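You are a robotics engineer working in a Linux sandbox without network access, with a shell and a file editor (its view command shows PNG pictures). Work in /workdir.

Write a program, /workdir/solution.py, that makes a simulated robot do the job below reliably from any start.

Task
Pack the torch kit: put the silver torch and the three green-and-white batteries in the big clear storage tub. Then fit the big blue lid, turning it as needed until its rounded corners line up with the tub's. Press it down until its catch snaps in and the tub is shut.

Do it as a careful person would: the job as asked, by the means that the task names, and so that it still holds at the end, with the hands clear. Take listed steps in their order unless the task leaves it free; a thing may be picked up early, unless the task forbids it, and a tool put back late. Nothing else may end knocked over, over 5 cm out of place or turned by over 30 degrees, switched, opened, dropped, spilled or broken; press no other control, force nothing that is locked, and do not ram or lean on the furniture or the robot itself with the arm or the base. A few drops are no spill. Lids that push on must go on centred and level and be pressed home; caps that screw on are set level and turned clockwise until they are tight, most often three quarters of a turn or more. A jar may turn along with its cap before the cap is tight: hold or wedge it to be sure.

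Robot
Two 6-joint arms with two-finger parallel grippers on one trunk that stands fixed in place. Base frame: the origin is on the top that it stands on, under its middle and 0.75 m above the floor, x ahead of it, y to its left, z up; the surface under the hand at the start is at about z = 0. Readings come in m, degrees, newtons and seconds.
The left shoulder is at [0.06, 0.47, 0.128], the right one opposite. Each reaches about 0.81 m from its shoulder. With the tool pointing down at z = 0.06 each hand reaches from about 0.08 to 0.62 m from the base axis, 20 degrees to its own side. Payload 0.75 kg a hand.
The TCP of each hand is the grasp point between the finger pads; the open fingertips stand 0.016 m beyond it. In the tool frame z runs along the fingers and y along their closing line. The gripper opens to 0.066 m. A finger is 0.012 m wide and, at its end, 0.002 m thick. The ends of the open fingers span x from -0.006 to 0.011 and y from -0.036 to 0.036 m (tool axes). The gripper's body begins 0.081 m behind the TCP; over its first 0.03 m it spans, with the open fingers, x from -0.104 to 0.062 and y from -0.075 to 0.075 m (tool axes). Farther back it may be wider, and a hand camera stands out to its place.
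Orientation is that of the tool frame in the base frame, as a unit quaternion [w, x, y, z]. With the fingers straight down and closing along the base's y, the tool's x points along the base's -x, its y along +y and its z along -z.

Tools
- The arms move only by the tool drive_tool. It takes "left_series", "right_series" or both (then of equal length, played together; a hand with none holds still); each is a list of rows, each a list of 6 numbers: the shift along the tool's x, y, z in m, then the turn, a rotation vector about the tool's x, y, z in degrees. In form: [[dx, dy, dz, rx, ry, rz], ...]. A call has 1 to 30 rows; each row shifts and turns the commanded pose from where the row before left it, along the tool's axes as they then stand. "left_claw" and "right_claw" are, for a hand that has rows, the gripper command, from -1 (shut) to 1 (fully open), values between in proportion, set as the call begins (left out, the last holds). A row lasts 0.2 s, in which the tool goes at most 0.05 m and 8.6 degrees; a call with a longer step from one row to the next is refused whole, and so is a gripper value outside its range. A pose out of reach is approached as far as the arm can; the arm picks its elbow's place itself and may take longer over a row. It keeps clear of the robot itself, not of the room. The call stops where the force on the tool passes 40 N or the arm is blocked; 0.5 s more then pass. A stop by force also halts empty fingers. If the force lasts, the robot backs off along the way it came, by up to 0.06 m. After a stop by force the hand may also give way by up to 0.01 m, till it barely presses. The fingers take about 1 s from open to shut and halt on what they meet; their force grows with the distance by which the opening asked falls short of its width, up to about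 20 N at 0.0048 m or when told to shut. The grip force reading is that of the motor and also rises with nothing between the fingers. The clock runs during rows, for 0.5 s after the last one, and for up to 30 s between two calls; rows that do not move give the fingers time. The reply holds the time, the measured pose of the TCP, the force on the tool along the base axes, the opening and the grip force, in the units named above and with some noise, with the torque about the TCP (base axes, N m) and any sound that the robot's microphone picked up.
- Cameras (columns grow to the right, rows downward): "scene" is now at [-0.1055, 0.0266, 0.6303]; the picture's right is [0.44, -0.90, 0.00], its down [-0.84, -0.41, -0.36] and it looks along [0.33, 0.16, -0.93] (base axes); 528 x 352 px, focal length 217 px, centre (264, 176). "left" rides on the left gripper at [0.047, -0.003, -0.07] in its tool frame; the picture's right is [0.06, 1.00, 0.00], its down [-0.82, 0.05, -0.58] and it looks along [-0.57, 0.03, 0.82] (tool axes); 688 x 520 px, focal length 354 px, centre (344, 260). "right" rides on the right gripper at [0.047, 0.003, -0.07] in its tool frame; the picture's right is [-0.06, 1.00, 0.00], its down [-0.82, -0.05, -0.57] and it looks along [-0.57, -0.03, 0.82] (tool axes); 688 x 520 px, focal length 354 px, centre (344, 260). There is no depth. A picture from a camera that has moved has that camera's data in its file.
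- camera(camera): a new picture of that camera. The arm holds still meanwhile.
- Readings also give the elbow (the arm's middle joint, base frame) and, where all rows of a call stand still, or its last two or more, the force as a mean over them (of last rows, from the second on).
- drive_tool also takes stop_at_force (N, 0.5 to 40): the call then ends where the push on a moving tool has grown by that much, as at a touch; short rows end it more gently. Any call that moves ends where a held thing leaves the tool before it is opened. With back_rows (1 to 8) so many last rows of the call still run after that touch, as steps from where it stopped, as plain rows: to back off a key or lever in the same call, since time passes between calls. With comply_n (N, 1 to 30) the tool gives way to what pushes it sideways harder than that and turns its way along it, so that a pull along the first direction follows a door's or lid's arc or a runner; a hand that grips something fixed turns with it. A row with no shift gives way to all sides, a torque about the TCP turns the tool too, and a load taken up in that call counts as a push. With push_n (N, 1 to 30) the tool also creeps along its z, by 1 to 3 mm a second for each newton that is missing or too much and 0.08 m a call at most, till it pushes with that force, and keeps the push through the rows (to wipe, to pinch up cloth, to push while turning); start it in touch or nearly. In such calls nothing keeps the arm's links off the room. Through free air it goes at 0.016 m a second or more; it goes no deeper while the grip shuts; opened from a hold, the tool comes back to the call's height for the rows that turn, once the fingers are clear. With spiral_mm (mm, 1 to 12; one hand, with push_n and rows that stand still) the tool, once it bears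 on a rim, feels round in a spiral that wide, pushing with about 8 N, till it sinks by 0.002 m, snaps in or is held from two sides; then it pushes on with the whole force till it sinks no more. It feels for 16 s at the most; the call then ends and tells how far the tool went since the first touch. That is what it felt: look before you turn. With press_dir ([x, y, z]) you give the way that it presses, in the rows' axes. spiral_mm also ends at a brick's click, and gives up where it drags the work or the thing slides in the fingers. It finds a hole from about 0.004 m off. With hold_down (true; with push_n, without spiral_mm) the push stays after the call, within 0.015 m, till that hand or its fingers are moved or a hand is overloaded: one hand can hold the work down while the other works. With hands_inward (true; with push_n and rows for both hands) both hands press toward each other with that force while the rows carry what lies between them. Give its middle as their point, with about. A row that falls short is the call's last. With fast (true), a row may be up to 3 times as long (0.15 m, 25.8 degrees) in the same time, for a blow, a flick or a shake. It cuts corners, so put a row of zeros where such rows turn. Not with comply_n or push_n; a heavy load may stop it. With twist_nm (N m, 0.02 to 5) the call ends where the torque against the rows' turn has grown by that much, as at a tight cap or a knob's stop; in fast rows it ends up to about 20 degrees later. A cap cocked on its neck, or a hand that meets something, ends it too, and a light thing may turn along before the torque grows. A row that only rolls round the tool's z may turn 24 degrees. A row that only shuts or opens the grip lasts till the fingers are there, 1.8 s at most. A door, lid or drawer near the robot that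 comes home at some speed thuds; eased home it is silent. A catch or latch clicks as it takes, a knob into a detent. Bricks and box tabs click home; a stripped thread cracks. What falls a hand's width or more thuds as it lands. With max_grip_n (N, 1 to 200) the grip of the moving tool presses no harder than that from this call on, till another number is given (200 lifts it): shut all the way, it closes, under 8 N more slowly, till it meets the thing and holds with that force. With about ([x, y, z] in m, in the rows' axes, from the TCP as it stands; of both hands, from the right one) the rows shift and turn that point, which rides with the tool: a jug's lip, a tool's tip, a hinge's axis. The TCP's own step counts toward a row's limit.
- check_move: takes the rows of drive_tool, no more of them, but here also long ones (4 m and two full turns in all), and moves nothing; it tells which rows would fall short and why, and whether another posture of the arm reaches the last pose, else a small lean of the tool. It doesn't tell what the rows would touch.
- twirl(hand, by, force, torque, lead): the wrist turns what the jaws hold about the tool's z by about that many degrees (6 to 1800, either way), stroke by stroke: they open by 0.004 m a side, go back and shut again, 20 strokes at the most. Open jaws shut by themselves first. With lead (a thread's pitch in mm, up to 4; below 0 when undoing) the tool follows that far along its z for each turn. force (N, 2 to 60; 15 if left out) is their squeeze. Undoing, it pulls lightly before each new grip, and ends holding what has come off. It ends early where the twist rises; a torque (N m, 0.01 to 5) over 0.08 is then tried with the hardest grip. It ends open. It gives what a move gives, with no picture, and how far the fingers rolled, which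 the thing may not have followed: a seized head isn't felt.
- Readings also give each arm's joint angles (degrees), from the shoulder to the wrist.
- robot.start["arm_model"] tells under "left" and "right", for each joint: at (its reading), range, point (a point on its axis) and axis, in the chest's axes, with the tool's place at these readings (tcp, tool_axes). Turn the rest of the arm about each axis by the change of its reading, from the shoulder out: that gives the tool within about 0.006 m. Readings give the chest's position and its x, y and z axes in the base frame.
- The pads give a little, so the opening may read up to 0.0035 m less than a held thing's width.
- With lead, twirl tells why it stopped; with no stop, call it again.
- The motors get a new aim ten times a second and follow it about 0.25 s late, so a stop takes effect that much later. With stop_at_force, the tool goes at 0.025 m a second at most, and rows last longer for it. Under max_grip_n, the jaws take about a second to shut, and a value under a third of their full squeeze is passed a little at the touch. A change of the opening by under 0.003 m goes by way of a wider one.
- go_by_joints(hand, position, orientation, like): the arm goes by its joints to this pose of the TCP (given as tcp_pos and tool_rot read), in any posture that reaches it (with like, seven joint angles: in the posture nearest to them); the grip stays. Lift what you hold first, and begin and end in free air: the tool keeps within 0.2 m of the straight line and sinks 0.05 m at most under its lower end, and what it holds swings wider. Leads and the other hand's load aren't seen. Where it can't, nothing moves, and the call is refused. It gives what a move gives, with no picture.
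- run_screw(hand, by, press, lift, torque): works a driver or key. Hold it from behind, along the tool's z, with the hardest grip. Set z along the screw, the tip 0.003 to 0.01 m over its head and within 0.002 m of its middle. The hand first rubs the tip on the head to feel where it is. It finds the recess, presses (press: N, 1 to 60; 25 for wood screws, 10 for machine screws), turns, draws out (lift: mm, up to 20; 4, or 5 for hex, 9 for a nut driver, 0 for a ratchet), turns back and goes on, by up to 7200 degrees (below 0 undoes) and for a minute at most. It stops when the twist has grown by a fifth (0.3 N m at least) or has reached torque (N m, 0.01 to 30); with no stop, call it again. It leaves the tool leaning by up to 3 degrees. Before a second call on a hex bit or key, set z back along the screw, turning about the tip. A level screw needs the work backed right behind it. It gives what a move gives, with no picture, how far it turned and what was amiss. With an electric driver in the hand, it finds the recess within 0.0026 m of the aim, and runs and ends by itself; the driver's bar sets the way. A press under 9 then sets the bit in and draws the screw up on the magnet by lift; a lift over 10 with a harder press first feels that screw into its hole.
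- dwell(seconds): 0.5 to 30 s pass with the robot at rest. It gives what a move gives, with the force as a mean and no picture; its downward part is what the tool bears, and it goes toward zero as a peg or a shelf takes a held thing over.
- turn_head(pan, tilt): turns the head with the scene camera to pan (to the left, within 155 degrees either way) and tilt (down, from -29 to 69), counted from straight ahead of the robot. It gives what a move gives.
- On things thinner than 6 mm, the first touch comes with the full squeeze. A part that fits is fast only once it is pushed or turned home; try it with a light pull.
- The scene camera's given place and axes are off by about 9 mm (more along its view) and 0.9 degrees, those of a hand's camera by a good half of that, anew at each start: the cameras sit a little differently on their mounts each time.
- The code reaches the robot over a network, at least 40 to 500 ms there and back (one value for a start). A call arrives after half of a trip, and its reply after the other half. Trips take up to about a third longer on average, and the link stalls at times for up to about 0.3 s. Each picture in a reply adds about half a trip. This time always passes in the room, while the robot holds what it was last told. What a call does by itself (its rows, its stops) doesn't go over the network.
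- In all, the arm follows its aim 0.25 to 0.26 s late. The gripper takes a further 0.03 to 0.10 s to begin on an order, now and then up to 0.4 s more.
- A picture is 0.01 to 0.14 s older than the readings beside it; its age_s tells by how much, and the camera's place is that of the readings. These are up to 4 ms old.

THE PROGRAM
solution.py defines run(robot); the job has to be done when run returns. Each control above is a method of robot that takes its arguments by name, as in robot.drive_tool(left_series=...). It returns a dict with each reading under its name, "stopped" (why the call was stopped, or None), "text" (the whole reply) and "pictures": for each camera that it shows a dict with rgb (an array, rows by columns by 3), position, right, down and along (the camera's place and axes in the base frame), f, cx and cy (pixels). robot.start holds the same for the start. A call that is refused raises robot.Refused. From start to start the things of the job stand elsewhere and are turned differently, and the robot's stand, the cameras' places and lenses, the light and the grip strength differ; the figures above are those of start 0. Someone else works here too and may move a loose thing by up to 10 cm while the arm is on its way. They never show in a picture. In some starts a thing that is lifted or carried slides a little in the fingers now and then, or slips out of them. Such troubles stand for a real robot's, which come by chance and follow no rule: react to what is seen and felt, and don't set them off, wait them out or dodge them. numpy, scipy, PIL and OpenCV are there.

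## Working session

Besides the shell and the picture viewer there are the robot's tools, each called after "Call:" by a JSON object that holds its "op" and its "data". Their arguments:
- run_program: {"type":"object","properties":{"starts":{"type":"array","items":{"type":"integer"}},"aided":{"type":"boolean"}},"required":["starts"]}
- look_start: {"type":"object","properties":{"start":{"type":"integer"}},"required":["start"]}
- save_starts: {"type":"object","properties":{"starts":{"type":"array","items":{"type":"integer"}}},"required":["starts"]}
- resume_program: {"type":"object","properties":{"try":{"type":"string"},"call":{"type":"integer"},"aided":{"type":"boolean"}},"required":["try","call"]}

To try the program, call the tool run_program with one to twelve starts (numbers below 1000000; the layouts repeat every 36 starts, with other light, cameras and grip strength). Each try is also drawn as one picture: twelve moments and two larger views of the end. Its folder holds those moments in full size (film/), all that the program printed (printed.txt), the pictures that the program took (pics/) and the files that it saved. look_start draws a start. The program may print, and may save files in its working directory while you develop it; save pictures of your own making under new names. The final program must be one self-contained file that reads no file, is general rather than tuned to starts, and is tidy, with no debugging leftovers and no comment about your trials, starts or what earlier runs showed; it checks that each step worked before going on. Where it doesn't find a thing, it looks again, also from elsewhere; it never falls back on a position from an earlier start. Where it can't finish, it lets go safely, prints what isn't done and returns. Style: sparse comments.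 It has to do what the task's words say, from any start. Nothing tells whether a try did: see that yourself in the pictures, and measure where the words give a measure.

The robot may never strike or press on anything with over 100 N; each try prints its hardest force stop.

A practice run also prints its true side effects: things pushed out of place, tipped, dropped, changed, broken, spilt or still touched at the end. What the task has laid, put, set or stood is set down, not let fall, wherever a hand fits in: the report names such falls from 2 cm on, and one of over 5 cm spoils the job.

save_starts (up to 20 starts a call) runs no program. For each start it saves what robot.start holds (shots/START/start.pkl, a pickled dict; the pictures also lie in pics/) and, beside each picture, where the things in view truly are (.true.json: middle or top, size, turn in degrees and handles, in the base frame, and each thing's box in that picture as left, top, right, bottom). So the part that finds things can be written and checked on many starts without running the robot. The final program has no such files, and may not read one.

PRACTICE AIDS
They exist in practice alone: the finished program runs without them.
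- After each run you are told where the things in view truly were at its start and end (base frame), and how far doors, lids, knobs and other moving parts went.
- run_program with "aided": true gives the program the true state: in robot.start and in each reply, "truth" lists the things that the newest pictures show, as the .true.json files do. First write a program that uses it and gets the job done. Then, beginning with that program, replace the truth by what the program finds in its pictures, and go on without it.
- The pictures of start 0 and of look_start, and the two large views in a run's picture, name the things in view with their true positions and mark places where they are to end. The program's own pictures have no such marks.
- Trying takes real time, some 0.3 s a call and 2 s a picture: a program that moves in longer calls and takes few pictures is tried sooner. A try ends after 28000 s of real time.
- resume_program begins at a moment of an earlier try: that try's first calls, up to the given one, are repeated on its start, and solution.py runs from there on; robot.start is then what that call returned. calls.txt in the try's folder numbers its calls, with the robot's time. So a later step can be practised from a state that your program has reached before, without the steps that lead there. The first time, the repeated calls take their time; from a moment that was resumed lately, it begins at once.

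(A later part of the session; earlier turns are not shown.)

```bash
cd /workdir; cat src/e_plan.py
```

```text
# ---------------------------------------------------------------- grips and places

LID_CARRY = 0.165


@dataclass
class Style:
    """A kind of grip. Its offsets are along the thing, and its twists turn the jaws from straight across it."""
    width: float
    opening: float
    offsets: tuple
    rolls: tuple
    twists: tuple = (0,)
    cost: float = 0.0


STYLES = {TORCH: [Style(0.0294, 0.054, (-0.015, -0.028), range(-35, 36, 7))],
          BATTERY: [Style(0.014, 0.032, (0, -0.009, 0.009, -0.018, 0.018), range(-24, 25, 6)),
                    Style(0.05, OPEN, (0,), (0,), (90,), 0.6),
                    Style(0.014, 0.032, (-0.013, 0.013, -0.018, 0.018), range(-24, 25, 8), (-25, 25), 1.5),
                    Style(0.014, 0.036, (-0.013, 0.013, -0.018, 0.018), range(-24, 25, 8), (-40, 40), 2.0)]}
BY_ONE_END = [Style(0.014, 0.032, (-0.015, 0.015), (0,))]


@dataclass
class Grip:
    station: Station
    thing: Thing
    load: Thing
    width: float
    opening: float

    def __post_init__(self):
        self.seen = replace(self.thing)

    def following(self, thing):
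        """The same grip on the thing where it is now seen, and how far that moves the hand."""
        twist = wrap(yaw_of(thing.r) - yaw_of(self.seen.r), min(thing.kind.period, np.pi))
        p, r = thing.p + turn("z", twist) @ (self.station.p - self.seen.p), turn("z", twist) @ self.station.r
        moved = norm(p - self.station.p) + 0.02 * abs(twist)
        return replace(self, station=replace(self.station, p=p, r=r), thing=thing), moved


def reach_down(r, opening):
    """How far the lowest corner of the fingertips lies below the TCP."""
    return np.abs(r[..., 2, :]) @ [0.006, opening / 2 + 0.002, TIP]


def grazing(r):
    """How flatly the hand's camera looks along the table, from 0 to 1."""
    return ramp(r[..., 2, 0], -0.3, -0.7)


def grips(arm, thing, styles, stroke=0.0):
    """Ways to take a lying torch or battery with the fingertips down on the table. Skewed jaws swing it round."""
    found = []
    for style in styles:
        if any(grip.station.cost < style.cost - 0.5 for grip in found):
            break
        flip, roll, pitch = grid([0, np.pi], rad(style.rolls), rad(np.arange(-56, 57, 7)))
        for twist, offset in product(rad(style.twists), style.offsets):
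            swung = turn("z", wrap(twist, np.pi / 2)) @ thing.r
            held = replace(thing, p=thing.p + 0.75 * offset * (thing.r - swung)[:, 0], r=swung)
            r = attitude(yaw_of(thing.r) + twist + flip, roll, pitch)
            depth = (thing.kind.height - reach_down(r, style.width + 0.007)) / -r[:, 2, 2]
            p = held.p + offset * swung[:, 0] + depth[:, None] * r[..., 2]
            cost = (style.cost + 3.5 * roll ** 2 + 0.7 * pitch ** 2 + 20 * (roll * pitch) ** 2 + grazing(r)
                    + 60 * (abs(offset) - abs(style.offsets[0])))
            for station in arm.stations(p, r, -0.075 * r[..., 2], cost, style.opening, None, [thing], 40, stroke):
                found.append(Grip(station, thing, relative(held, station.p, station.r), style.width, style.opening))
    return found


def places(grip, centre, span, lifts, toward=None, ignore=()):
    """Ways to lay a held torch or battery down within a span of a point, or as near to another arm as may be."""
    arm, load, count = grip.station.arm, grip.load, 12000
    tilt = rad(35) * (load.kind is BATTERY and grip.width < 0.03)
    x, y, yaw, tilt, spin = arm.rng.uniform(-1, 1, (5, count)) * [[span], [span], [np.pi], [tilt], [rad(60)]]
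    tilt[::2] = 0
    r = turn("z", yaw) @ turn("y", tilt) @ turn("x", spin) @ load.r.T
    sag = load.kind.height + load.kind.half_length * np.abs(np.sin(tilt))
    height = np.maximum(sag, reach_down(r, grip.width) + r[:, 2] @ load.p)
    p = centre + np.column_stack([x, y, height]) - r @ load.p
    cost = 2 * (1 + r[:, 2, 2]) + 3 * r[:, 2, 1] ** 2 + 120 * (height - load.kind.height)
    if toward:
        way = (p - toward.linkage.shoulder)[:, :2]
        cost += 3 + 15 * np.maximum(norm(way) - 0.48, 0) + np.sin(yaw - np.arctan2(way[:, 1], way[:, 0])) ** 2
    lift = arm.rng.choice(lifts, count)
    cost += 15 * (max(lifts) - lift)
    lead = lift[:, None] * (UP - arm.rng.uniform(0, 1, (count, 1)) * r[..., 2] * [1, 1, 0])
    return arm.stations(p, r, lead, cost, min(grip.width + 0.012, OPEN), load, [grip.thing, *ignore], keep=60)


def shoves(grip, battery):
    """Ways to push a battery away from the base with the side of a held one: end on, or hooked behind one end."""
    arm, load = grip.station.arm, grip.load
    end, side, skew, veer, overlap, spin, length = grid(
        [-1, 1], [-1, 1], rad([-10, 5, 20, 35, 50, 90]), rad([-10, 0, 14]), [0.016, 0.012, 0.008],
        rad([0, -12, 12, -24, 24]), [0.032, 0.045, 0.065, 0.09])
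    sense, outward, end_on = end * side, yaw_of(battery.r) + np.pi * (end < 0), skew > rad(80)
    pointing, angle = outward + sense * (np.pi - skew), np.pi / 2 + skew - veer
    pushed_end, ahead = battery.p + BATTERY.half_length * heading(outward), heading(outward - sense * angle)
    reach = overlap + BATTERY.half_width * np.where(end_on, -1, np.sin(skew))
    run_up = 0.015 + BATTERY.half_width * np.cos(skew) + overlap * np.maximum(-np.sin(skew), 0)
    middle = (pushed_end + (reach - BATTERY.half_length)[:, None] * heading(pointing)
              - run_up[:, None] * heading(pointing + sense * np.pi / 2))
    free_end = yaw_of(grip.thing.r) + np.pi * (load.p @ load.r[:, 0] < 0)
    r = turn("z", pointing) @ turn("x", spin) @ turn("z", -free_end) @ grip.station.r
    p = middle - r @ load.p
    p[:, 2] = reach_down(r, grip.width + 0.007)

    # Pushed end on, a battery slides along its axis; hooked, it trails after its end.
    way = np.linspace(0, np.minimum(length - 0.008, np.where(end_on, overlap / (np.abs(veer) + 0.01), 0.055)), 6)
    swing = np.where(end_on, 0, angle - 2 * np.arctan(np.tan(angle / 2) * np.exp(-way / 0.057)))
    ends = pushed_end + way[..., None] * np.where(end_on[:, None], -heading(outward), ahead)
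    points = ends - np.array([0.005, 0.025, 0.045])[:, None, None, None] * heading(outward - sense * swing)
    to_base = to_spheres(points, [arm.base])
    to_rest = arm.room.distances(points[:, -1], arm, [battery, grip.thing])[..., [0, 1, 3]].min((0, 2))
    cost = (6 * length + 150 * (overlap.max() - overlap) + 6 * spin ** 2 + 3 * ramp(to_rest, 0.03, 0.005) ** 2
            + 2 * np.abs(angle - np.where(end_on, np.pi, rad(105)))
            + 5 * ramp(to_base[1, -1] + to_base[:, -1].max(0), 0.1, 0.04) ** 2)
    apt = (to_base.min((0, 1)) > min(to_base[:, 0].min() - 0.004, 0.008)) & (angle > rad(89))
    lead, stroke = 0.05 * UP - 0.04 * heading(pointing), length[:, None] * ahead
    return arm.stations(p[apt], r[apt], lead[apt], cost[apt], grip.width, load, [battery, grip.thing], 90, stroke[apt])


def pinches(arm, lid):
    """Ways to take the lid by the middle of a side, leaning as its rim does so that it hangs level."""
    side, flip, pitch = grid(np.arange(4) * np.pi / 2, [-1, 1], rad(np.arange(-35, 36, 7)))
    r = lid.r @ attitude(side - flip * np.pi / 2, flip * rad(12), pitch)
    p = lid.p + LID_RIM * heading(side) @ lid.r.T - 0.014 * r[..., 2]
    p[:, 2] = (lid.p + (LID_RIM * heading(side) + 0.004 * UP) @ lid.r.T)[:, 2] + reach_down(r, -0.004)
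    cost = 3 * np.abs(rad(28) - np.abs(pitch)) + 20 * np.maximum(arm.radius(p) - 0.5, 0)
    stations = arm.stations(p, r, 0.05 * UP, cost, 0.035, ignore=[lid])
    return [Grip(station, lid, relative(lid, station.p, station.r), 0.017, 0.035) for station in stations]


def over(tub, lid, height):
    """The lid squarely above the tub, turned the least that lines its corners up."""
    quarters = np.round(yaw_of(tub.r.T @ lid.r) / LID.period)
    return Thing(LID, tub.p + height * tub.r[:, 2], tub.r @ turn("z", quarters * LID.period))


def misfit(tub, lid, height):
    """How far the lid's rim is from its place above the tub: sideways, and up or down."""
    off = relative(lid, over(tub, lid, height).p, over(tub, lid, height).r)
    twist = rotvec(off.r)
    return norm(off.p[:2]) + 0.03 * abs(twist[2]), abs(off.p[2]) + 0.12 * norm(twist[:2])


def seats(grip, tub):
    """Ways to hold the lid on the tub, one for each quarter turn."""
    arm, lid = grip.station.arm, grip.thing
    quarters = turn("z", yaw_of(tub.r) + np.arange(4) * np.pi / 2)
    r = quarters @ grip.load.r.T
    p = tub.p + LID_SEAT * UP - r @ grip.load.p
    cost = 0.4 * np.abs(wrap(yaw_of(quarters) - yaw_of(lid.r))) + 4 * np.maximum(arm.radius(p) - 0.4, 0)
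    return arm.stations(p, r, (LID_CARRY - LID_SEAT) * UP, cost, grip.opening, ignore=[lid, tub])


def presses(arm, lid, tub, spot):
    """Ways to press straight down on a spot of the lid with shut fingers."""
    yaw, pitch = grid(rad(np.arange(0, 360, 20)), rad([0, -10, 10, -20, 20]))
    r = attitude(yaw, 0 * yaw, pitch)
    p = spot + TIP * (UP * -r[:, 2, 2:] - r[..., 2] * [1, 1, 0])
    cost = 8 * pitch ** 2 + 3 * arm.radius(spot)
    return arm.stations(p, r, 0.04 * UP, cost, 0.0, ignore=[lid, tub])
```

```bash
cd /workdir; cat src/f_job.py
```

```text
# ---------------------------------------------------------------- the job

KIT = Counter({TORCH: 1, BATTERY: 3})
CRAMPED = 0.14


class Survey:
    """Finds the things and keeps track of them."""

    def __init__(self, robot):
        self.link, self.room, self.rng = Link(robot), Room(), np.random.default_rng(1)
        self.arms = self.room.arms = [Arm(name, self.link, self.room, self.rng) for name in ("left", "right")]
        self.head, self.facing = Eye("scene", robot.start), None
        self.sightings, self.landmarks, self.rejected = [], {}, []

    def overview(self, y):
        pan = round(np.degrees(np.arctan2(y, 0.55)) / 5) * 5
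        if self.facing is None or abs(pan - self.facing) > 5:
            self.link.call("turn_head", pan=float(pan), tilt=62.0)
            self.facing = pan
        return self.link.picture(self.head)

    def use(self, arm):
        for other in self.arms:
            if other is not arm:
                other.rest()
        return arm

    def closest(self, point):
        return min(self.arms, key=lambda arm: arm.radius(point))

    def other(self, arm):
        return self.arms[arm is self.arms[0]]

    def tour(self, by_hand=True):
        """Pictures of the table with the middle and reach of what each covers: by the head, then by the hands."""
        self.use(None)
        for y in (0.3, -0.25, 0.0):
            yield self.overview(y), np.array([0.17, y, 0]), np.array([0.25, 0.36, 0])
        for y, x in product((0.3, 0.45, 0.15, 0.58, 0.0, -0.2, -0.4), (0.3, 0.14, 0.0)) if by_hand else ():
            target = np.array([min(x, self.room.wall - 0.1), y, 0])
            with attempt("A view was left out"):
                yield self.use(self.closest(target)).view(target, (0.25, 0.36), (0, 40)), target, 0.16

    def find(self, kind):
        """The tub or the lid, anywhere on the table."""
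        for picture, middle, reach in self.tour():
            for rough in search(picture, kind, middle - reach, middle + reach)[:1]:
                thing = fit(rough, [picture], 0.02, rad(5), upright=True)
                if thing.score > 60:
                    return thing
        raise Trouble(f"the {kind.name} was not found")

    def map_table(self):
        pictures = [self.overview(y) for y in (-0.25, 0.3)]
        self.room.wall = wall_in(pictures) or self.room.wall
        self.room.clutter = [spheres for picture in pictures for spheres in clutter_in(picture, self.room.wall)]

    def get_bearings(self):
        """Keeps high over the unknown table until the arms are calibrated and the things are found."""
        room = self.room
        room.wall, room.level = max((arm.spheres() @ [1, 0, 0, 1]).max() for arm in self.arms), 0.23
        room.tub = self.find(TUB)
        self.map_table()
        room.level = TUB_TOP
        self.learn(self.overview(room.tub.p[1]))
        for arm in self.arms:
            self.calibrate(self.use(arm))
        self.use(None)
        self.check_tub([self.overview(room.tub.p[1])])
        room.lid = self.find(LID)
        self.map_table()
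        room.level = 0.0

    def calibrate(self, arm):
        """Views the tub from many postures, to learn where a hand and its camera truly are."""
        postures, weights = [], np.array([1.5, 2.5, 1.5, 1, 1, 0.8])
        for slant in np.minimum(np.arange(20, 150, 8), 52):
            q, clear = arm.viewpoints(self.room.tub.p + 0.05 * UP, (0.27, 0.42), (0, slant), [self.room.tub])
            if not len(q):
                continue
            novelty = cdist(q * weights, postures * weights).min(1).clip(0, 1.6) if postures else 0
            postures.append(q[np.argmax(novelty - 1.5 * norm((q - arm.q) * JOINT_SCALE) + ramp(clear, 0, 0.06))])
            with attempt("A view was left out"):
                arm.go(postures[-1])
                if self.learn(arm.look()) >= 7:
                    arm.margin = 0.02
                    return
        raise Trouble(f"the views of the {arm.name} camera do not agree")

    def learn(self, picture):
        """Adds a view of the tub to the calibration. Tells how many views of that camera agree with it."""
        seen = sight_tub(picture, self.room.tub, self.rng)
        if picture.eye is not self.head and norm(seen.p - self.room.tub.p) > 0.006:
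            overview = self.overview(self.room.tub.p[1])
            if self.check_tub([overview], 0.006):
                self.learn(overview)
        self.sightings.append(Sighting(picture, seen, self.room.tub))
        calibrate(self.sightings)
        own = [each for each in self.sightings if each.picture.eye is picture.eye]
        for each in own:
            each.seen = max(each.seen, fit(each.landmark, [each.picture], 0.02, rad(5)), key=lambda seen: seen.score)
        calibrate(self.sightings)
        return sum(each.sound and norm(each.seen.p - each.landmark.p) < 0.004 for each in own)

    def check_tub(self, pictures, least=0.0, covered=False):
        """Brings the tub and its contents up to date if it has moved by more than a little; tells by how much."""
        old, new = self.room.tub, sight(self.room.tub, pictures)
        if new.score < 60:
            if covered:
                return 0.0
            raise Trouble("the tub is not seen where it was")
        twist = wrap(yaw_of(new.r) - yaw_of(old.r), TUB.period)
        moved = norm(new.p - old.p) + 0.08 * abs(twist)
        if moved <= least:
            return 0.0
        for thing in self.packed():
            thing.p, thing.r = new.p + turn("z", twist) @ (thing.p - old.p), turn("z", twist) @ thing.r
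        self.room.tub = Thing(TUB, new.p * [1, 1, 0], turn("z", yaw_of(old.r) + twist), new.score)
        return moved

    def in_tub(self, thing):
        return girth(*((thing.p - self.room.tub.p) @ self.room.tub.r)[:2]) < 0.097

    def packed(self, kind=None):
        return [thing for thing in self.room.things if self.in_tub(thing) and kind in (None, thing.kind)]

    def missing(self):
        return KIT - Counter(thing.kind for thing in self.packed())

    def loose(self):
        return [thing for thing in self.room.things if not self.in_tub(thing) and thing.kind in self.missing()]

    def strays(self, picture, middle, reach):
        """The torches and batteries that a picture shows on the table and that are not known yet."""
        known = self.room.things + self.rejected * (picture.eye is self.head)
        return [thing for kind in KIT for thing in spot(picture, kind, middle, reach)
                if thing.p[0] < self.room.wall - 0.025 and abs(thing.p[1]) < UNSURVEYED and not self.in_tub(thing)
                and all(norm(thing.p - other.p) > 0.8 * kind.half_length for other in known if other.kind is kind)]

    def unfound(self):
        return self.missing() - Counter(thing.kind for thing in self.loose())

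    def find_kit(self):
        for view in self.tour():
            for thing in sorted(self.strays(*view), key=lambda thing: -thing.score):
                if thing.kind in self.unfound():
                    self.room.things.append(thing)
            if not self.unfound():
                return
        if not self.loose():
            raise Trouble("a part of the kit was not found")

    def examine(self, thing, picture):
        """Updates a thing from a close picture, or forgets it. Views that differ a little refine the calibration."""
        others = [other for other in self.room.things if other is not thing and other.kind is thing.kind]
        found = [seen for seen in spot(picture, thing.kind, thing.p, 0.12)
                 if all(norm(seen.p - other.p) > min(0.02, norm(seen.p - thing.p)) for other in others)
                 and not self.in_tub(seen)]
        if not found:
            self.room.forget(thing)
            self.rejected.append(thing)
            raise Trouble(f"no {thing.kind.name} where one was expected")
        seen = max(found, key=lambda seen: seen.score - 3 * norm(seen.p - thing.p))
        same = thing in self.landmarks and norm(seen.p - thing.p) < 0.028 \
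            and abs(wrap(yaw_of(seen.r) - yaw_of(thing.r), np.pi)) < rad(12)
        if not same:
            self.landmarks[thing] = lying(seen)
        # A flat view tells little about the distance.
        ray = (seen.p - picture.position) / norm(seen.p - picture.position)
        across = np.cross(ray, UP) / norm(ray[:2])
        upward, trust = np.cross(across, ray), ramp(-ray[2], 0.5, 0.8)
        seen.information = np.pad(np.outer(across, across) + trust ** 2 * np.outer(upward, upward),
                                  (0, 3)) / (0.1 * thing.kind.half_width) ** 2
        self.sightings.append(Sighting(picture, seen, self.landmarks[thing]))
        if same:
            calibrate(self.sightings)
        seen, away = self.sightings[-1].seen, np.cross(UP, across)
        ray = seen.p - picture.position
        hit = picture.position + ray * (thing.kind.height - picture.position[2]) / ray[2]
        thing.p = hit + (1 - trust) * ((self.landmarks[thing].p - hit) @ away) * away
        thing.r, thing.score = turn("z", yaw_of(seen.r)), seen.score

    def take_stock(self, picture):
        """Updates the tub's contents from a picture. Gives those laid there that it does not show."""
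        hidden = []
        for kind, count in KIT.items():
            laid = self.packed(kind)
            found = spot(picture, SEEN_IN_TUB[kind], self.room.tub.p, 0.09, TUB_FLOOR)
            for seen in [replace(seen, kind=kind) for seen in found if self.in_tub(seen)][:count]:
                match = min(laid, key=lambda thing: norm(thing.p - seen.p), default=None)
                laid = [thing for thing in laid if thing is not match]
                if not match or norm(match.p - seen.p) > 0.35 * kind.half_length:
                    self.room.forget(match)
                    self.room.put(seen)
            hidden += laid
        return hidden

    def look_into_tub(self):
        """Gives the things laid in the tub that none of several views shows."""
        arm, least = self.use(self.closest(self.room.tub.p)), None
        for slants in ((0, 20), (15, 30), (0, 30)):
            elsewhere = None if least is None else arm.q + self.rng.normal(0, 0.8, 6)
            picture = arm.view(self.room.tub.p, (0.3, 0.38), slants, [self.room.tub, *self.packed()], elsewhere)
            self.check_tub([picture], 0.005)
            hidden = self.take_stock(picture)
            least = hidden if least is None else min(hidden, least, key=len)
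            if not hidden and not self.missing():
                break
        return least

    def locate_lid(self):
        """Finds the lid however it lies: on the table, on the tub or leaning against it."""
        self.use(None)
        overview, guesses = self.overview(self.room.lid.p[1]), []
        for lift in (0.0, 0.05, LID_SEAT):
            guesses += search(overview, LID, np.array([0, -0.6]), np.array([0.4, 0.6]), 2, lift, 0.6)[:1]
        if not guesses:
            raise Trouble("the lid was not found")
        lid = self.room.lid = tumbled(guesses, [overview], self.rng)
        arm = self.closest(lid.p)
        arm.grip(0.01, 1)
        with self.room.expecting([[(*lid.p, 0.16)]]):
            picture = arm.view(lid.p, (0.36, 0.45), (0, 45), [lid])
        lid = tumbled([lid, *guesses], [overview, picture], self.rng)
        self.room.lid = lying(lid) if lid.p[2] < 0.012 else lid
        self.check_tub([overview, picture], 0.008, covered=True)


class Job(Survey):
    def __init__(self, robot):
        super().__init__(robot)
        self.tries, self.taken_from = Counter(), None
        self.checked = self.lid_handled = self.closed = False

    # ---- handling

    def close_on(self, grip, opening):
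        """Goes down until the fingertips touch, narrows the jaws, touches again and closes them."""
        station, arm = grip.station, grip.station.arm
        arm.lower(*station.above(0.02))
        arm.settle(*station.above(0.018), 0.004)
        arm.lower(*station.above(0.005), 0.003)
        for width in (min(grip.width + 0.007, OPEN), opening):
            if arm.touch(station.p, station.r) > 0.008:
                raise Trouble("the fingers came down on something")
            if grip.load.kind is BATTERY and norm((arm.pose[0] - station.p)[:2]) > 0.008:
                raise Trouble("the fingers did not get to the battery")
            arm.grip(width)

    def take(self, grip):
        arm = grip.station.arm
        self.close_on(grip, 0.0)
        if not -0.005 < arm.width - grip.width < 0.004:
            raise Trouble(f"the fingers missed the {grip.load.kind.name}")
        arm.load = grip.load
        self.taken_from = arm.held
        self.room.forget(grip.thing)
        arm.slide(*grip.station.above(0.05), 0.007)

    def land(self, arm, p, r):
        """Lowers the load until it touches. The torch may hang lower than it was taken."""
        if arm.lower(p + 0.006 * UP, r) > (0.03 if arm.load.kind is TORCH else 0.014):
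            raise Trouble("something is in the way")
        arm.touch(p, r)
        if arm.width < EMPTY:
            raise Trouble(f"the {arm.load.kind.name} has left the fingers")

    def let_go(self, arm):
        laid = arm.held
        arm.grip(min(arm.width + (0.016 if laid.kind is LID else 0.012), OPEN), 4)
        arm.load = None
        self.room.put(laid)

    def set_down(self, arm, p, r):
        self.land(arm, p, r)
        self.let_go(arm)

    def put_back(self, arm):
        p, r = arm.holding(self.taken_from)
        if arm.load.kind is LID:
            arm.rise(arm.pose[0][2] + max(LID_CARRY - arm.held.p[2], 0))
            arm.carry(replace(self.taken_from, p=self.taken_from.p + 0.04 * UP))
        else:
            arm.rise(0.2)
            arm.go(arm.linkage.inverse(p + 0.06 * UP, r))
        self.set_down(arm, p, r)
        arm.slide(p + 0.04 * UP, r)

    def recover(self):
        """Empties the hands and takes them up."""
        self.link.call("dwell", seconds=1.0)
        for arm in self.arms:
            if arm.load and arm.width < EMPTY:
                fallen, arm.load = lying(arm.held), None
                if fallen.kind is LID or not self.in_tub(fallen):
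                    self.room.put(fallen)
            if arm.load:
                self.put_back(arm)
            elif arm.pose[0][2] < 0.13:
                arm.grip(min(arm.width + 0.012, OPEN), 4)
            arm.rise(0.17)

    def insist(self, step, done, tries):
        upset = False
        for _ in range(tries):
            with attempt("Setback"):
                if upset:
                    self.recover()
                upset = True
                step()
                upset = False
                if done():
                    return True
        return False

    # ---- packing

    def destination(self, grip):
        """A place in the tub, or else one on the table from which the other arm can go on."""
        room, arm, thing = self.room, grip.station.arm, grip.thing
        floor = room.tub.p + TUB_FLOOR * UP
< truncated lines 325-327 >
...ot found and thing.kind is TORCH:
            found = places(grip, floor, span, lifts, ignore=self.packed())[:1]
        heir = self.closest(room.tub.p)
        if not (found and found[0].cost < 3.5) and heir is not arm and heir.radius(thing.p) > 0.58:
            between = np.array([0.17, room.tub.p[1] + 0.14 * np.sign(thing.p[1] - room.tub.p[1]), 0])
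            found += [place for place in places(grip, between, 0.08, [0.07], heir)
                      if not self.in_tub(place) and heir.radius(place.p) < 0.57][:1]
        return min(found, key=lambda place: place.cost, default=None)

    def plan_move(self, thing):
        """The grip on a thing and the place for it that are the easiest together, if there are any."""
        options = [grip for arm in self.arms for grip in grips(arm, thing, STYLES[thing.kind])]
        best, least, tried = None, np.inf, {arm: set() for arm in self.arms}
        for grip in sorted(options, key=lambda grip: grip.station.cost):
            station, arm = grip.station, grip.station.arm
            key = grip.width, *np.round(grip.load.r[:, 0], 1)
            if least < station.cost + 1:
                break
            if len(tried[arm]) < (5 if best else 20) and key not in tried[arm] and arm.reaches(station, grip.opening):
                tried[arm].add(key)
                place = self.destination(grip)
                if place and station.cost + place.cost < least:
                    best, least = (grip, place), station.cost + place.cost
        return best

    def plan_drag(self, battery):
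        arm = self.closest(battery.p)
        outward = (battery.p - arm.linkage.shoulder) * [1, 1, 0] / arm.radius(battery.p)
        options = sorted(grips(arm, battery, STYLES[BATTERY], 0.035 * outward), key=lambda grip: grip.station.cost)
        return next((grip for grip in options[:12] if arm.reaches(grip.station, grip.opening)), None)

    def plan_shove(self, battery, helpers):
        """A grip on one end of another battery and a shove with it, if there are any."""
        arm, holds = self.closest(battery.p), {}
        for helper in helpers:
            for grip in sorted(grips(arm, helper, BY_ONE_END), key=lambda grip: grip.station.cost):
                holds.setdefault((*np.round(np.abs(grip.load.p), 3), grip.load.p[0] > 0), grip)
        options = [(grip, shove) for grip in holds.values() if grip.load.p[2] > 0.006
                   for shove in shoves(grip, battery)[:3]]
        for grip, shove in sorted(options, key=lambda pair: pair[0].station.cost + pair[1].cost)[:12]:
            if arm.reaches(shove, grip.width) and arm.reaches(grip.station, grip.opening):
                return grip, shove
        return None

    def inspect(self, thing, station=None):
        """Looks closely at a thing: with the nearest hand, or from near a station with the hand that goes there."""
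        arm = self.use(station.arm if station else self.closest(thing.p))
        arm.grip(OPEN, 1)
        distances = (0.28, 0.36) if thing.kind is TORCH else (0.14, 0.24) if station else (0.17, 0.28)
        self.examine(thing, arm.view(thing.p, distances, (0, 40), [thing], station and station.entry))
        return arm

    def approach(self, grip):
        """Goes to the entry of a grip and corrects it by what the hand sees from there."""
        arm, thing = self.use(grip.station.arm), grip.thing
        arm.grip(grip.opening, 3)
        arm.go(grip.station.entry)
        picture = arm.look()
        if thing.kind is BATTERY:
            self.examine(thing, picture)
        elif agreement(picture, thing) < 0.3:
            raise Trouble("the torch is not under the hand")
        grip, moved = grip.following(thing)
        if moved > 0.009:
            raise Trouble(f"the {thing.kind.name} is not under the hand")
        return grip

    def shove(self, battery, grip, shove):
        """Pushes a battery out with another one from where the robot lets no finger go."""
        self.inspect(grip.thing)
        self.inspect(battery, shove)
        plan = self.plan_shove(battery, [grip.thing])
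        if not plan:
            raise Trouble("no way to push the battery out")
        (grip, shove), arm = plan, shove.arm
        self.take(self.approach(grip))
        arm.go(shove.entry)
        arm.lower(*shove.above(0.02))
        arm.settle(*shove.above(0.015), 0.003)
        self.land(arm, shove.p, shove.r)
        p = np.array([*shove.p[:2], arm.pose[0][2] + 0.001])
        arm.settle(p, shove.r, 0.002)
        battery.p = battery.p + 0.6 * shove.stroke
        arm.slide(p + shove.stroke, shove.r, 0.003)
        arm.slide(p + shove.stroke + 0.7 * shove.lead, shove.r)
        self.put_back(arm)

    def drag(self, battery, grip):
        """Draws a battery out along the table with a light pinch that would not bear it."""
        self.inspect(battery, grip.station)
        grip = self.plan_drag(battery)
        if not grip:
            raise Trouble("no way to draw the battery out")
        self.close_on(self.approach(grip), grip.width - 0.002)
        arm, stroke = grip.station.arm, grip.station.stroke
        battery.p = battery.p + stroke
        arm.slide(arm.pose[0] + stroke + 0.001 * UP, arm.pose[1], 0.004)
        arm.grip(min(grip.width + 0.012, OPEN), 4)
        arm.slide(arm.pose[0] + 0.05 * UP, arm.pose[1])

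    def extricate(self, battery):
        """Moves a battery away from an arm's base if it is hard to take there. Tells whether it did."""
        grip = self.plan_drag(battery)
        if grip and grip.station.cost + self.tries[battery, "take"] < 2.8:
            self.tries[battery, "take"] += 1
            return False
        plan = self.plan_shove(battery, [t for t in self.loose() if t.kind is BATTERY and t is not battery])
        if plan and (not grip or plan[1].cost + self.tries[battery, "shove"]
                     < grip.station.cost + 2 * self.tries[battery, "drag"]):
            self.tries[battery, "shove"] += 1
            self.shove(battery, *plan)
        elif grip:
            self.tries[battery, "drag"] += 1
            self.drag(battery, grip)
        return bool(plan or grip)

    def stow(self, thing):
        self.landmarks.clear()
        arm = self.inspect(thing)
        if thing.kind is BATTERY and arm.radius(thing.p) < CRAMPED and self.extricate(thing):
            return
        plan = self.plan_move(thing)
        if plan and plan[0].station.arm is not arm:
            self.inspect(thing, plan[0].station)
            plan = self.plan_move(thing)
        if not plan:
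            raise Trouble(f"no way to move the {thing.kind.name}")
        self.take(self.approach(plan[0]))
        plan[1].arm.rise(0.23 if thing.kind is TORCH else 0.17)
        self.lay(*plan)

    def lay(self, grip, place):
        arm = place.arm
        for _ in range(4):
            arm.go(place.entry)
            if self.check_tub([arm.look(), self.overview(self.room.tub.p[1])], 0.005):
                place = self.destination(grip)
                if not place:
                    raise Trouble(f"no place for the {grip.thing.kind.name}")
                continue
            for height in (0.08, 0.035):
                if height < place.lead[2] and arm.lower(*place.above(height)) > 0.02:
                    raise Trouble("something is in the way")
            self.set_down(arm, place.p, place.r)
            arm.slide(place.p + place.lead, place.r, 0.01)
            return
        raise Trouble("the tub does not stay in place")

    def pack(self):
        """One step of the packing. The battery that lies most in the open is kept till last, to push others with."""
        order = sorted(self.loose(), key=lambda thing: (thing.kind is BATTERY, self.closest(thing.p).radius(thing.p)))
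        if order:
            thing = min(order, key=lambda thing: self.tries[thing] // 4 + 2 * (thing is order[-1]))
            self.tries[thing] += 1
            self.stow(thing)
        elif self.missing():
            if self.tries:
                self.look_into_tub()
            if self.missing():
                self.find_kit()
        else:
            for thing in self.look_into_tub():
                if any(stray.kind is thing.kind for view in self.tour(False) for stray in self.strays(*view)):
                    self.room.forget(thing)
            self.checked = not self.missing()

    # ---- the lid

    def plan_lid(self, candidates):
        """A pinch on the lid and a way to hold it on the tub, with a free way between them."""
        options = [(grip, seat) for grip in candidates for seat in seats(grip, self.room.tub)]
        for grip, seat in sorted(options, key=lambda pair: pair[0].station.cost + pair[1].cost)[:12]:
            ends = [replace(end, p=end.p * [1, 1, 0] + LID_CARRY * UP)
                    for end in (grip.thing, absolute(grip.load, seat.p, seat.r))]
            if seat.arm.level_route(grip.load, *ends, [grip.thing]) \
                    and (seat.arm.load or seat.arm.reaches(grip.station, grip.opening)):
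                return grip, seat
        raise Trouble("no way to bring the lid onto the tub")

    def watch(self, arm, expected=()):
        """Puts a hand where its camera sees the tub from the side, clear of what will come there."""
        room = self.room
        arm.grip(0.01, 1)
        with room.expecting(expected):
            for slants in ((48, 62), (30, 50)):
                with attempt("A view was left out"):
                    return arm.view(room.tub.p + 0.08 * UP, (0.33, 0.43), slants, [room.tub, room.lid])
        raise Trouble("no view of the tub")

    def reference(self, observer, expected):
        """The tub as the hand that looks on sees it, errors of its camera included."""
        picture = self.watch(observer, expected)
        self.check_tub([picture, self.overview(self.room.tub.p[1])], 0.005, covered=True)
        return fit(self.room.tub, [picture], 0.005, rad(1), (6, 4, 3, 2, 2))

    def pinch(self, grip):
        room, arm = self.room, grip.station.arm
        arm.grip(grip.opening, 3)
        arm.go(grip.station.entry)
        room.lid = sight(room.lid, [arm.look(), self.overview(room.lid.p[1])], room.lid.p[2] < 0.005)
        grip, moved = grip.following(room.lid)
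        if room.lid.score < 50 or moved > 0.013:
            raise Trouble("the lid is not under the hand")
        self.take(grip)
        self.link.snaps = 0

    def sight_held(self, arm, pictures):
        """Brings up to date how the lid hangs in the hand."""
        lid = sight(arm.held, pictures, upright=False)
        if lid.score < 45 * len(pictures):
            lid = tumbled([lid, arm.held], pictures, self.rng)
        if lid.score < 30:
            raise Trouble("the lid is not seen in the hand")
        arm.load = relative(lid, *arm.pose)

    def steer(self, arm, tub, height, tolerance):
        """Brings the lid to a height above the tub as the other hand sees both. Fails if the tub has moved."""
        for _ in range(6):
            arm.settle(*arm.holding(over(tub, arm.held, height)), tolerance / 2)
            picture = self.other(arm).look()
            self.sight_held(arm, [picture])
            if height > 0.125 and self.check_tub([picture, self.overview(tub.p[1])], 0.009, covered=True):
                return False
            aside, askew = misfit(tub, arm.held, height)
            if aside < tolerance and askew < tolerance + 0.002:
                break
        return True

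    def seat(self, arm, tub):
        """Lowers the lid until its groove takes the tub's rim, aiming a little differently each time."""
        for aside in (0.0, 0.0015, 0.0015, 0.002):
            aim = replace(tub, p=tub.p + aside * heading(self.rng.uniform(0, 2 * np.pi)))
            self.steer(arm, aim, 0.113, 0.0013)
            arm.settle(*arm.holding(over(aim, arm.held, 0.108)), 0.001)
            self.land(arm, *arm.holding(over(aim, arm.held, LID_SEAT)))
            if sight(arm.held, [self.other(arm).look()], upright=False).p[2] - tub.p[2] < LID_SEAT + 0.003:
                break
        self.let_go(arm)
        arm.slide(arm.pose[0] + 0.05 * UP, arm.pose[1], 0.008)

    def fit_lid(self):
        grip, seat = self.plan_lid([grip for arm in self.arms for grip in pinches(arm, self.room.lid)])
        arm, observer = seat.arm, self.other(seat.arm)
        arm.rest()
        tub = self.reference(observer, [arm.spheres(q) for q in (seat.entry, grip.station.entry)])
        self.pinch(grip)
        for _ in range(4):
            arm.slide(arm.pose[0] + (LID_CARRY - arm.held.p[2]) * UP, arm.pose[1], 0.008)
            self.sight_held(arm, [arm.look(), self.overview(arm.held.p[1])])
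            arm.carry(over(self.room.tub, absolute(grip.load, seat.p, seat.r), LID_CARRY))
            if self.steer(arm, tub, LID_CARRY, 0.02) and self.steer(arm, tub, 0.13, 0.004):
                self.seat(arm, tub)
                self.room.lid = sight(self.room.lid, [observer.look()], upright=False)
                return
            grip, seat = self.plan_lid([replace(grip, thing=arm.held, load=arm.load)])
            tub = self.reference(observer, [arm.spheres(seat.entry)])
        raise Trouble("the tub does not stay in place")

    def press_lid(self):
        room = self.room
        middle = room.lid.p + LID_PANEL * UP
        stations = [station for arm in self.arms for station in presses(arm, room.lid, room.tub, middle)]
        if not stations:
            raise Trouble("no way to press on the lid")
        station = min(stations, key=lambda station: station.cost)
        arm = self.use(station.arm)
        arm.grip(0.002, 3)
        arm.go(station.entry)
        arm.lower(*station.above(0.006))
        arm.touch(station.p, station.r)
        for force in (22, 32):
            arm.press(force)
            if self.link.snaps:
                break
        arm.slide(*station.above(0.05), 0.008)
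        room.lid = sight(room.lid, [self.watch(arm)], upright=False)

    def shut(self):
        room = self.room
        if self.lid_handled:
            self.locate_lid()
        self.lid_handled = True
        if not self.link.snaps or misfit(room.tub, room.lid, LID_SEAT)[0] > 0.03:
            self.fit_lid()
        if misfit(room.tub, room.lid, LID_SEAT)[0] < 0.012 or self.link.snaps:
            self.press_lid()
            self.closed = self.link.snaps > 0 and misfit(room.tub, room.lid, LID_SEAT)[1] < 0.007


def run(robot):
    job = Job(robot)
    if job.insist(job.get_bearings, lambda: True, 2) and job.insist(job.pack, lambda: job.checked, 30):
        job.link.snaps = 0
        job.insist(job.shut, lambda: job.closed, 8)
    with attempt("Could not let go"):
        job.recover()
    with attempt("Could not park the arms"):
        job.use(None)
    for kind, count in (job.missing() if job.room.tub else KIT).items():
        print(f"Not done: {count} x {kind.name} not in the tub")
    print("The tub is shut." if job.closed else "Not done: the tub is not shut")
```

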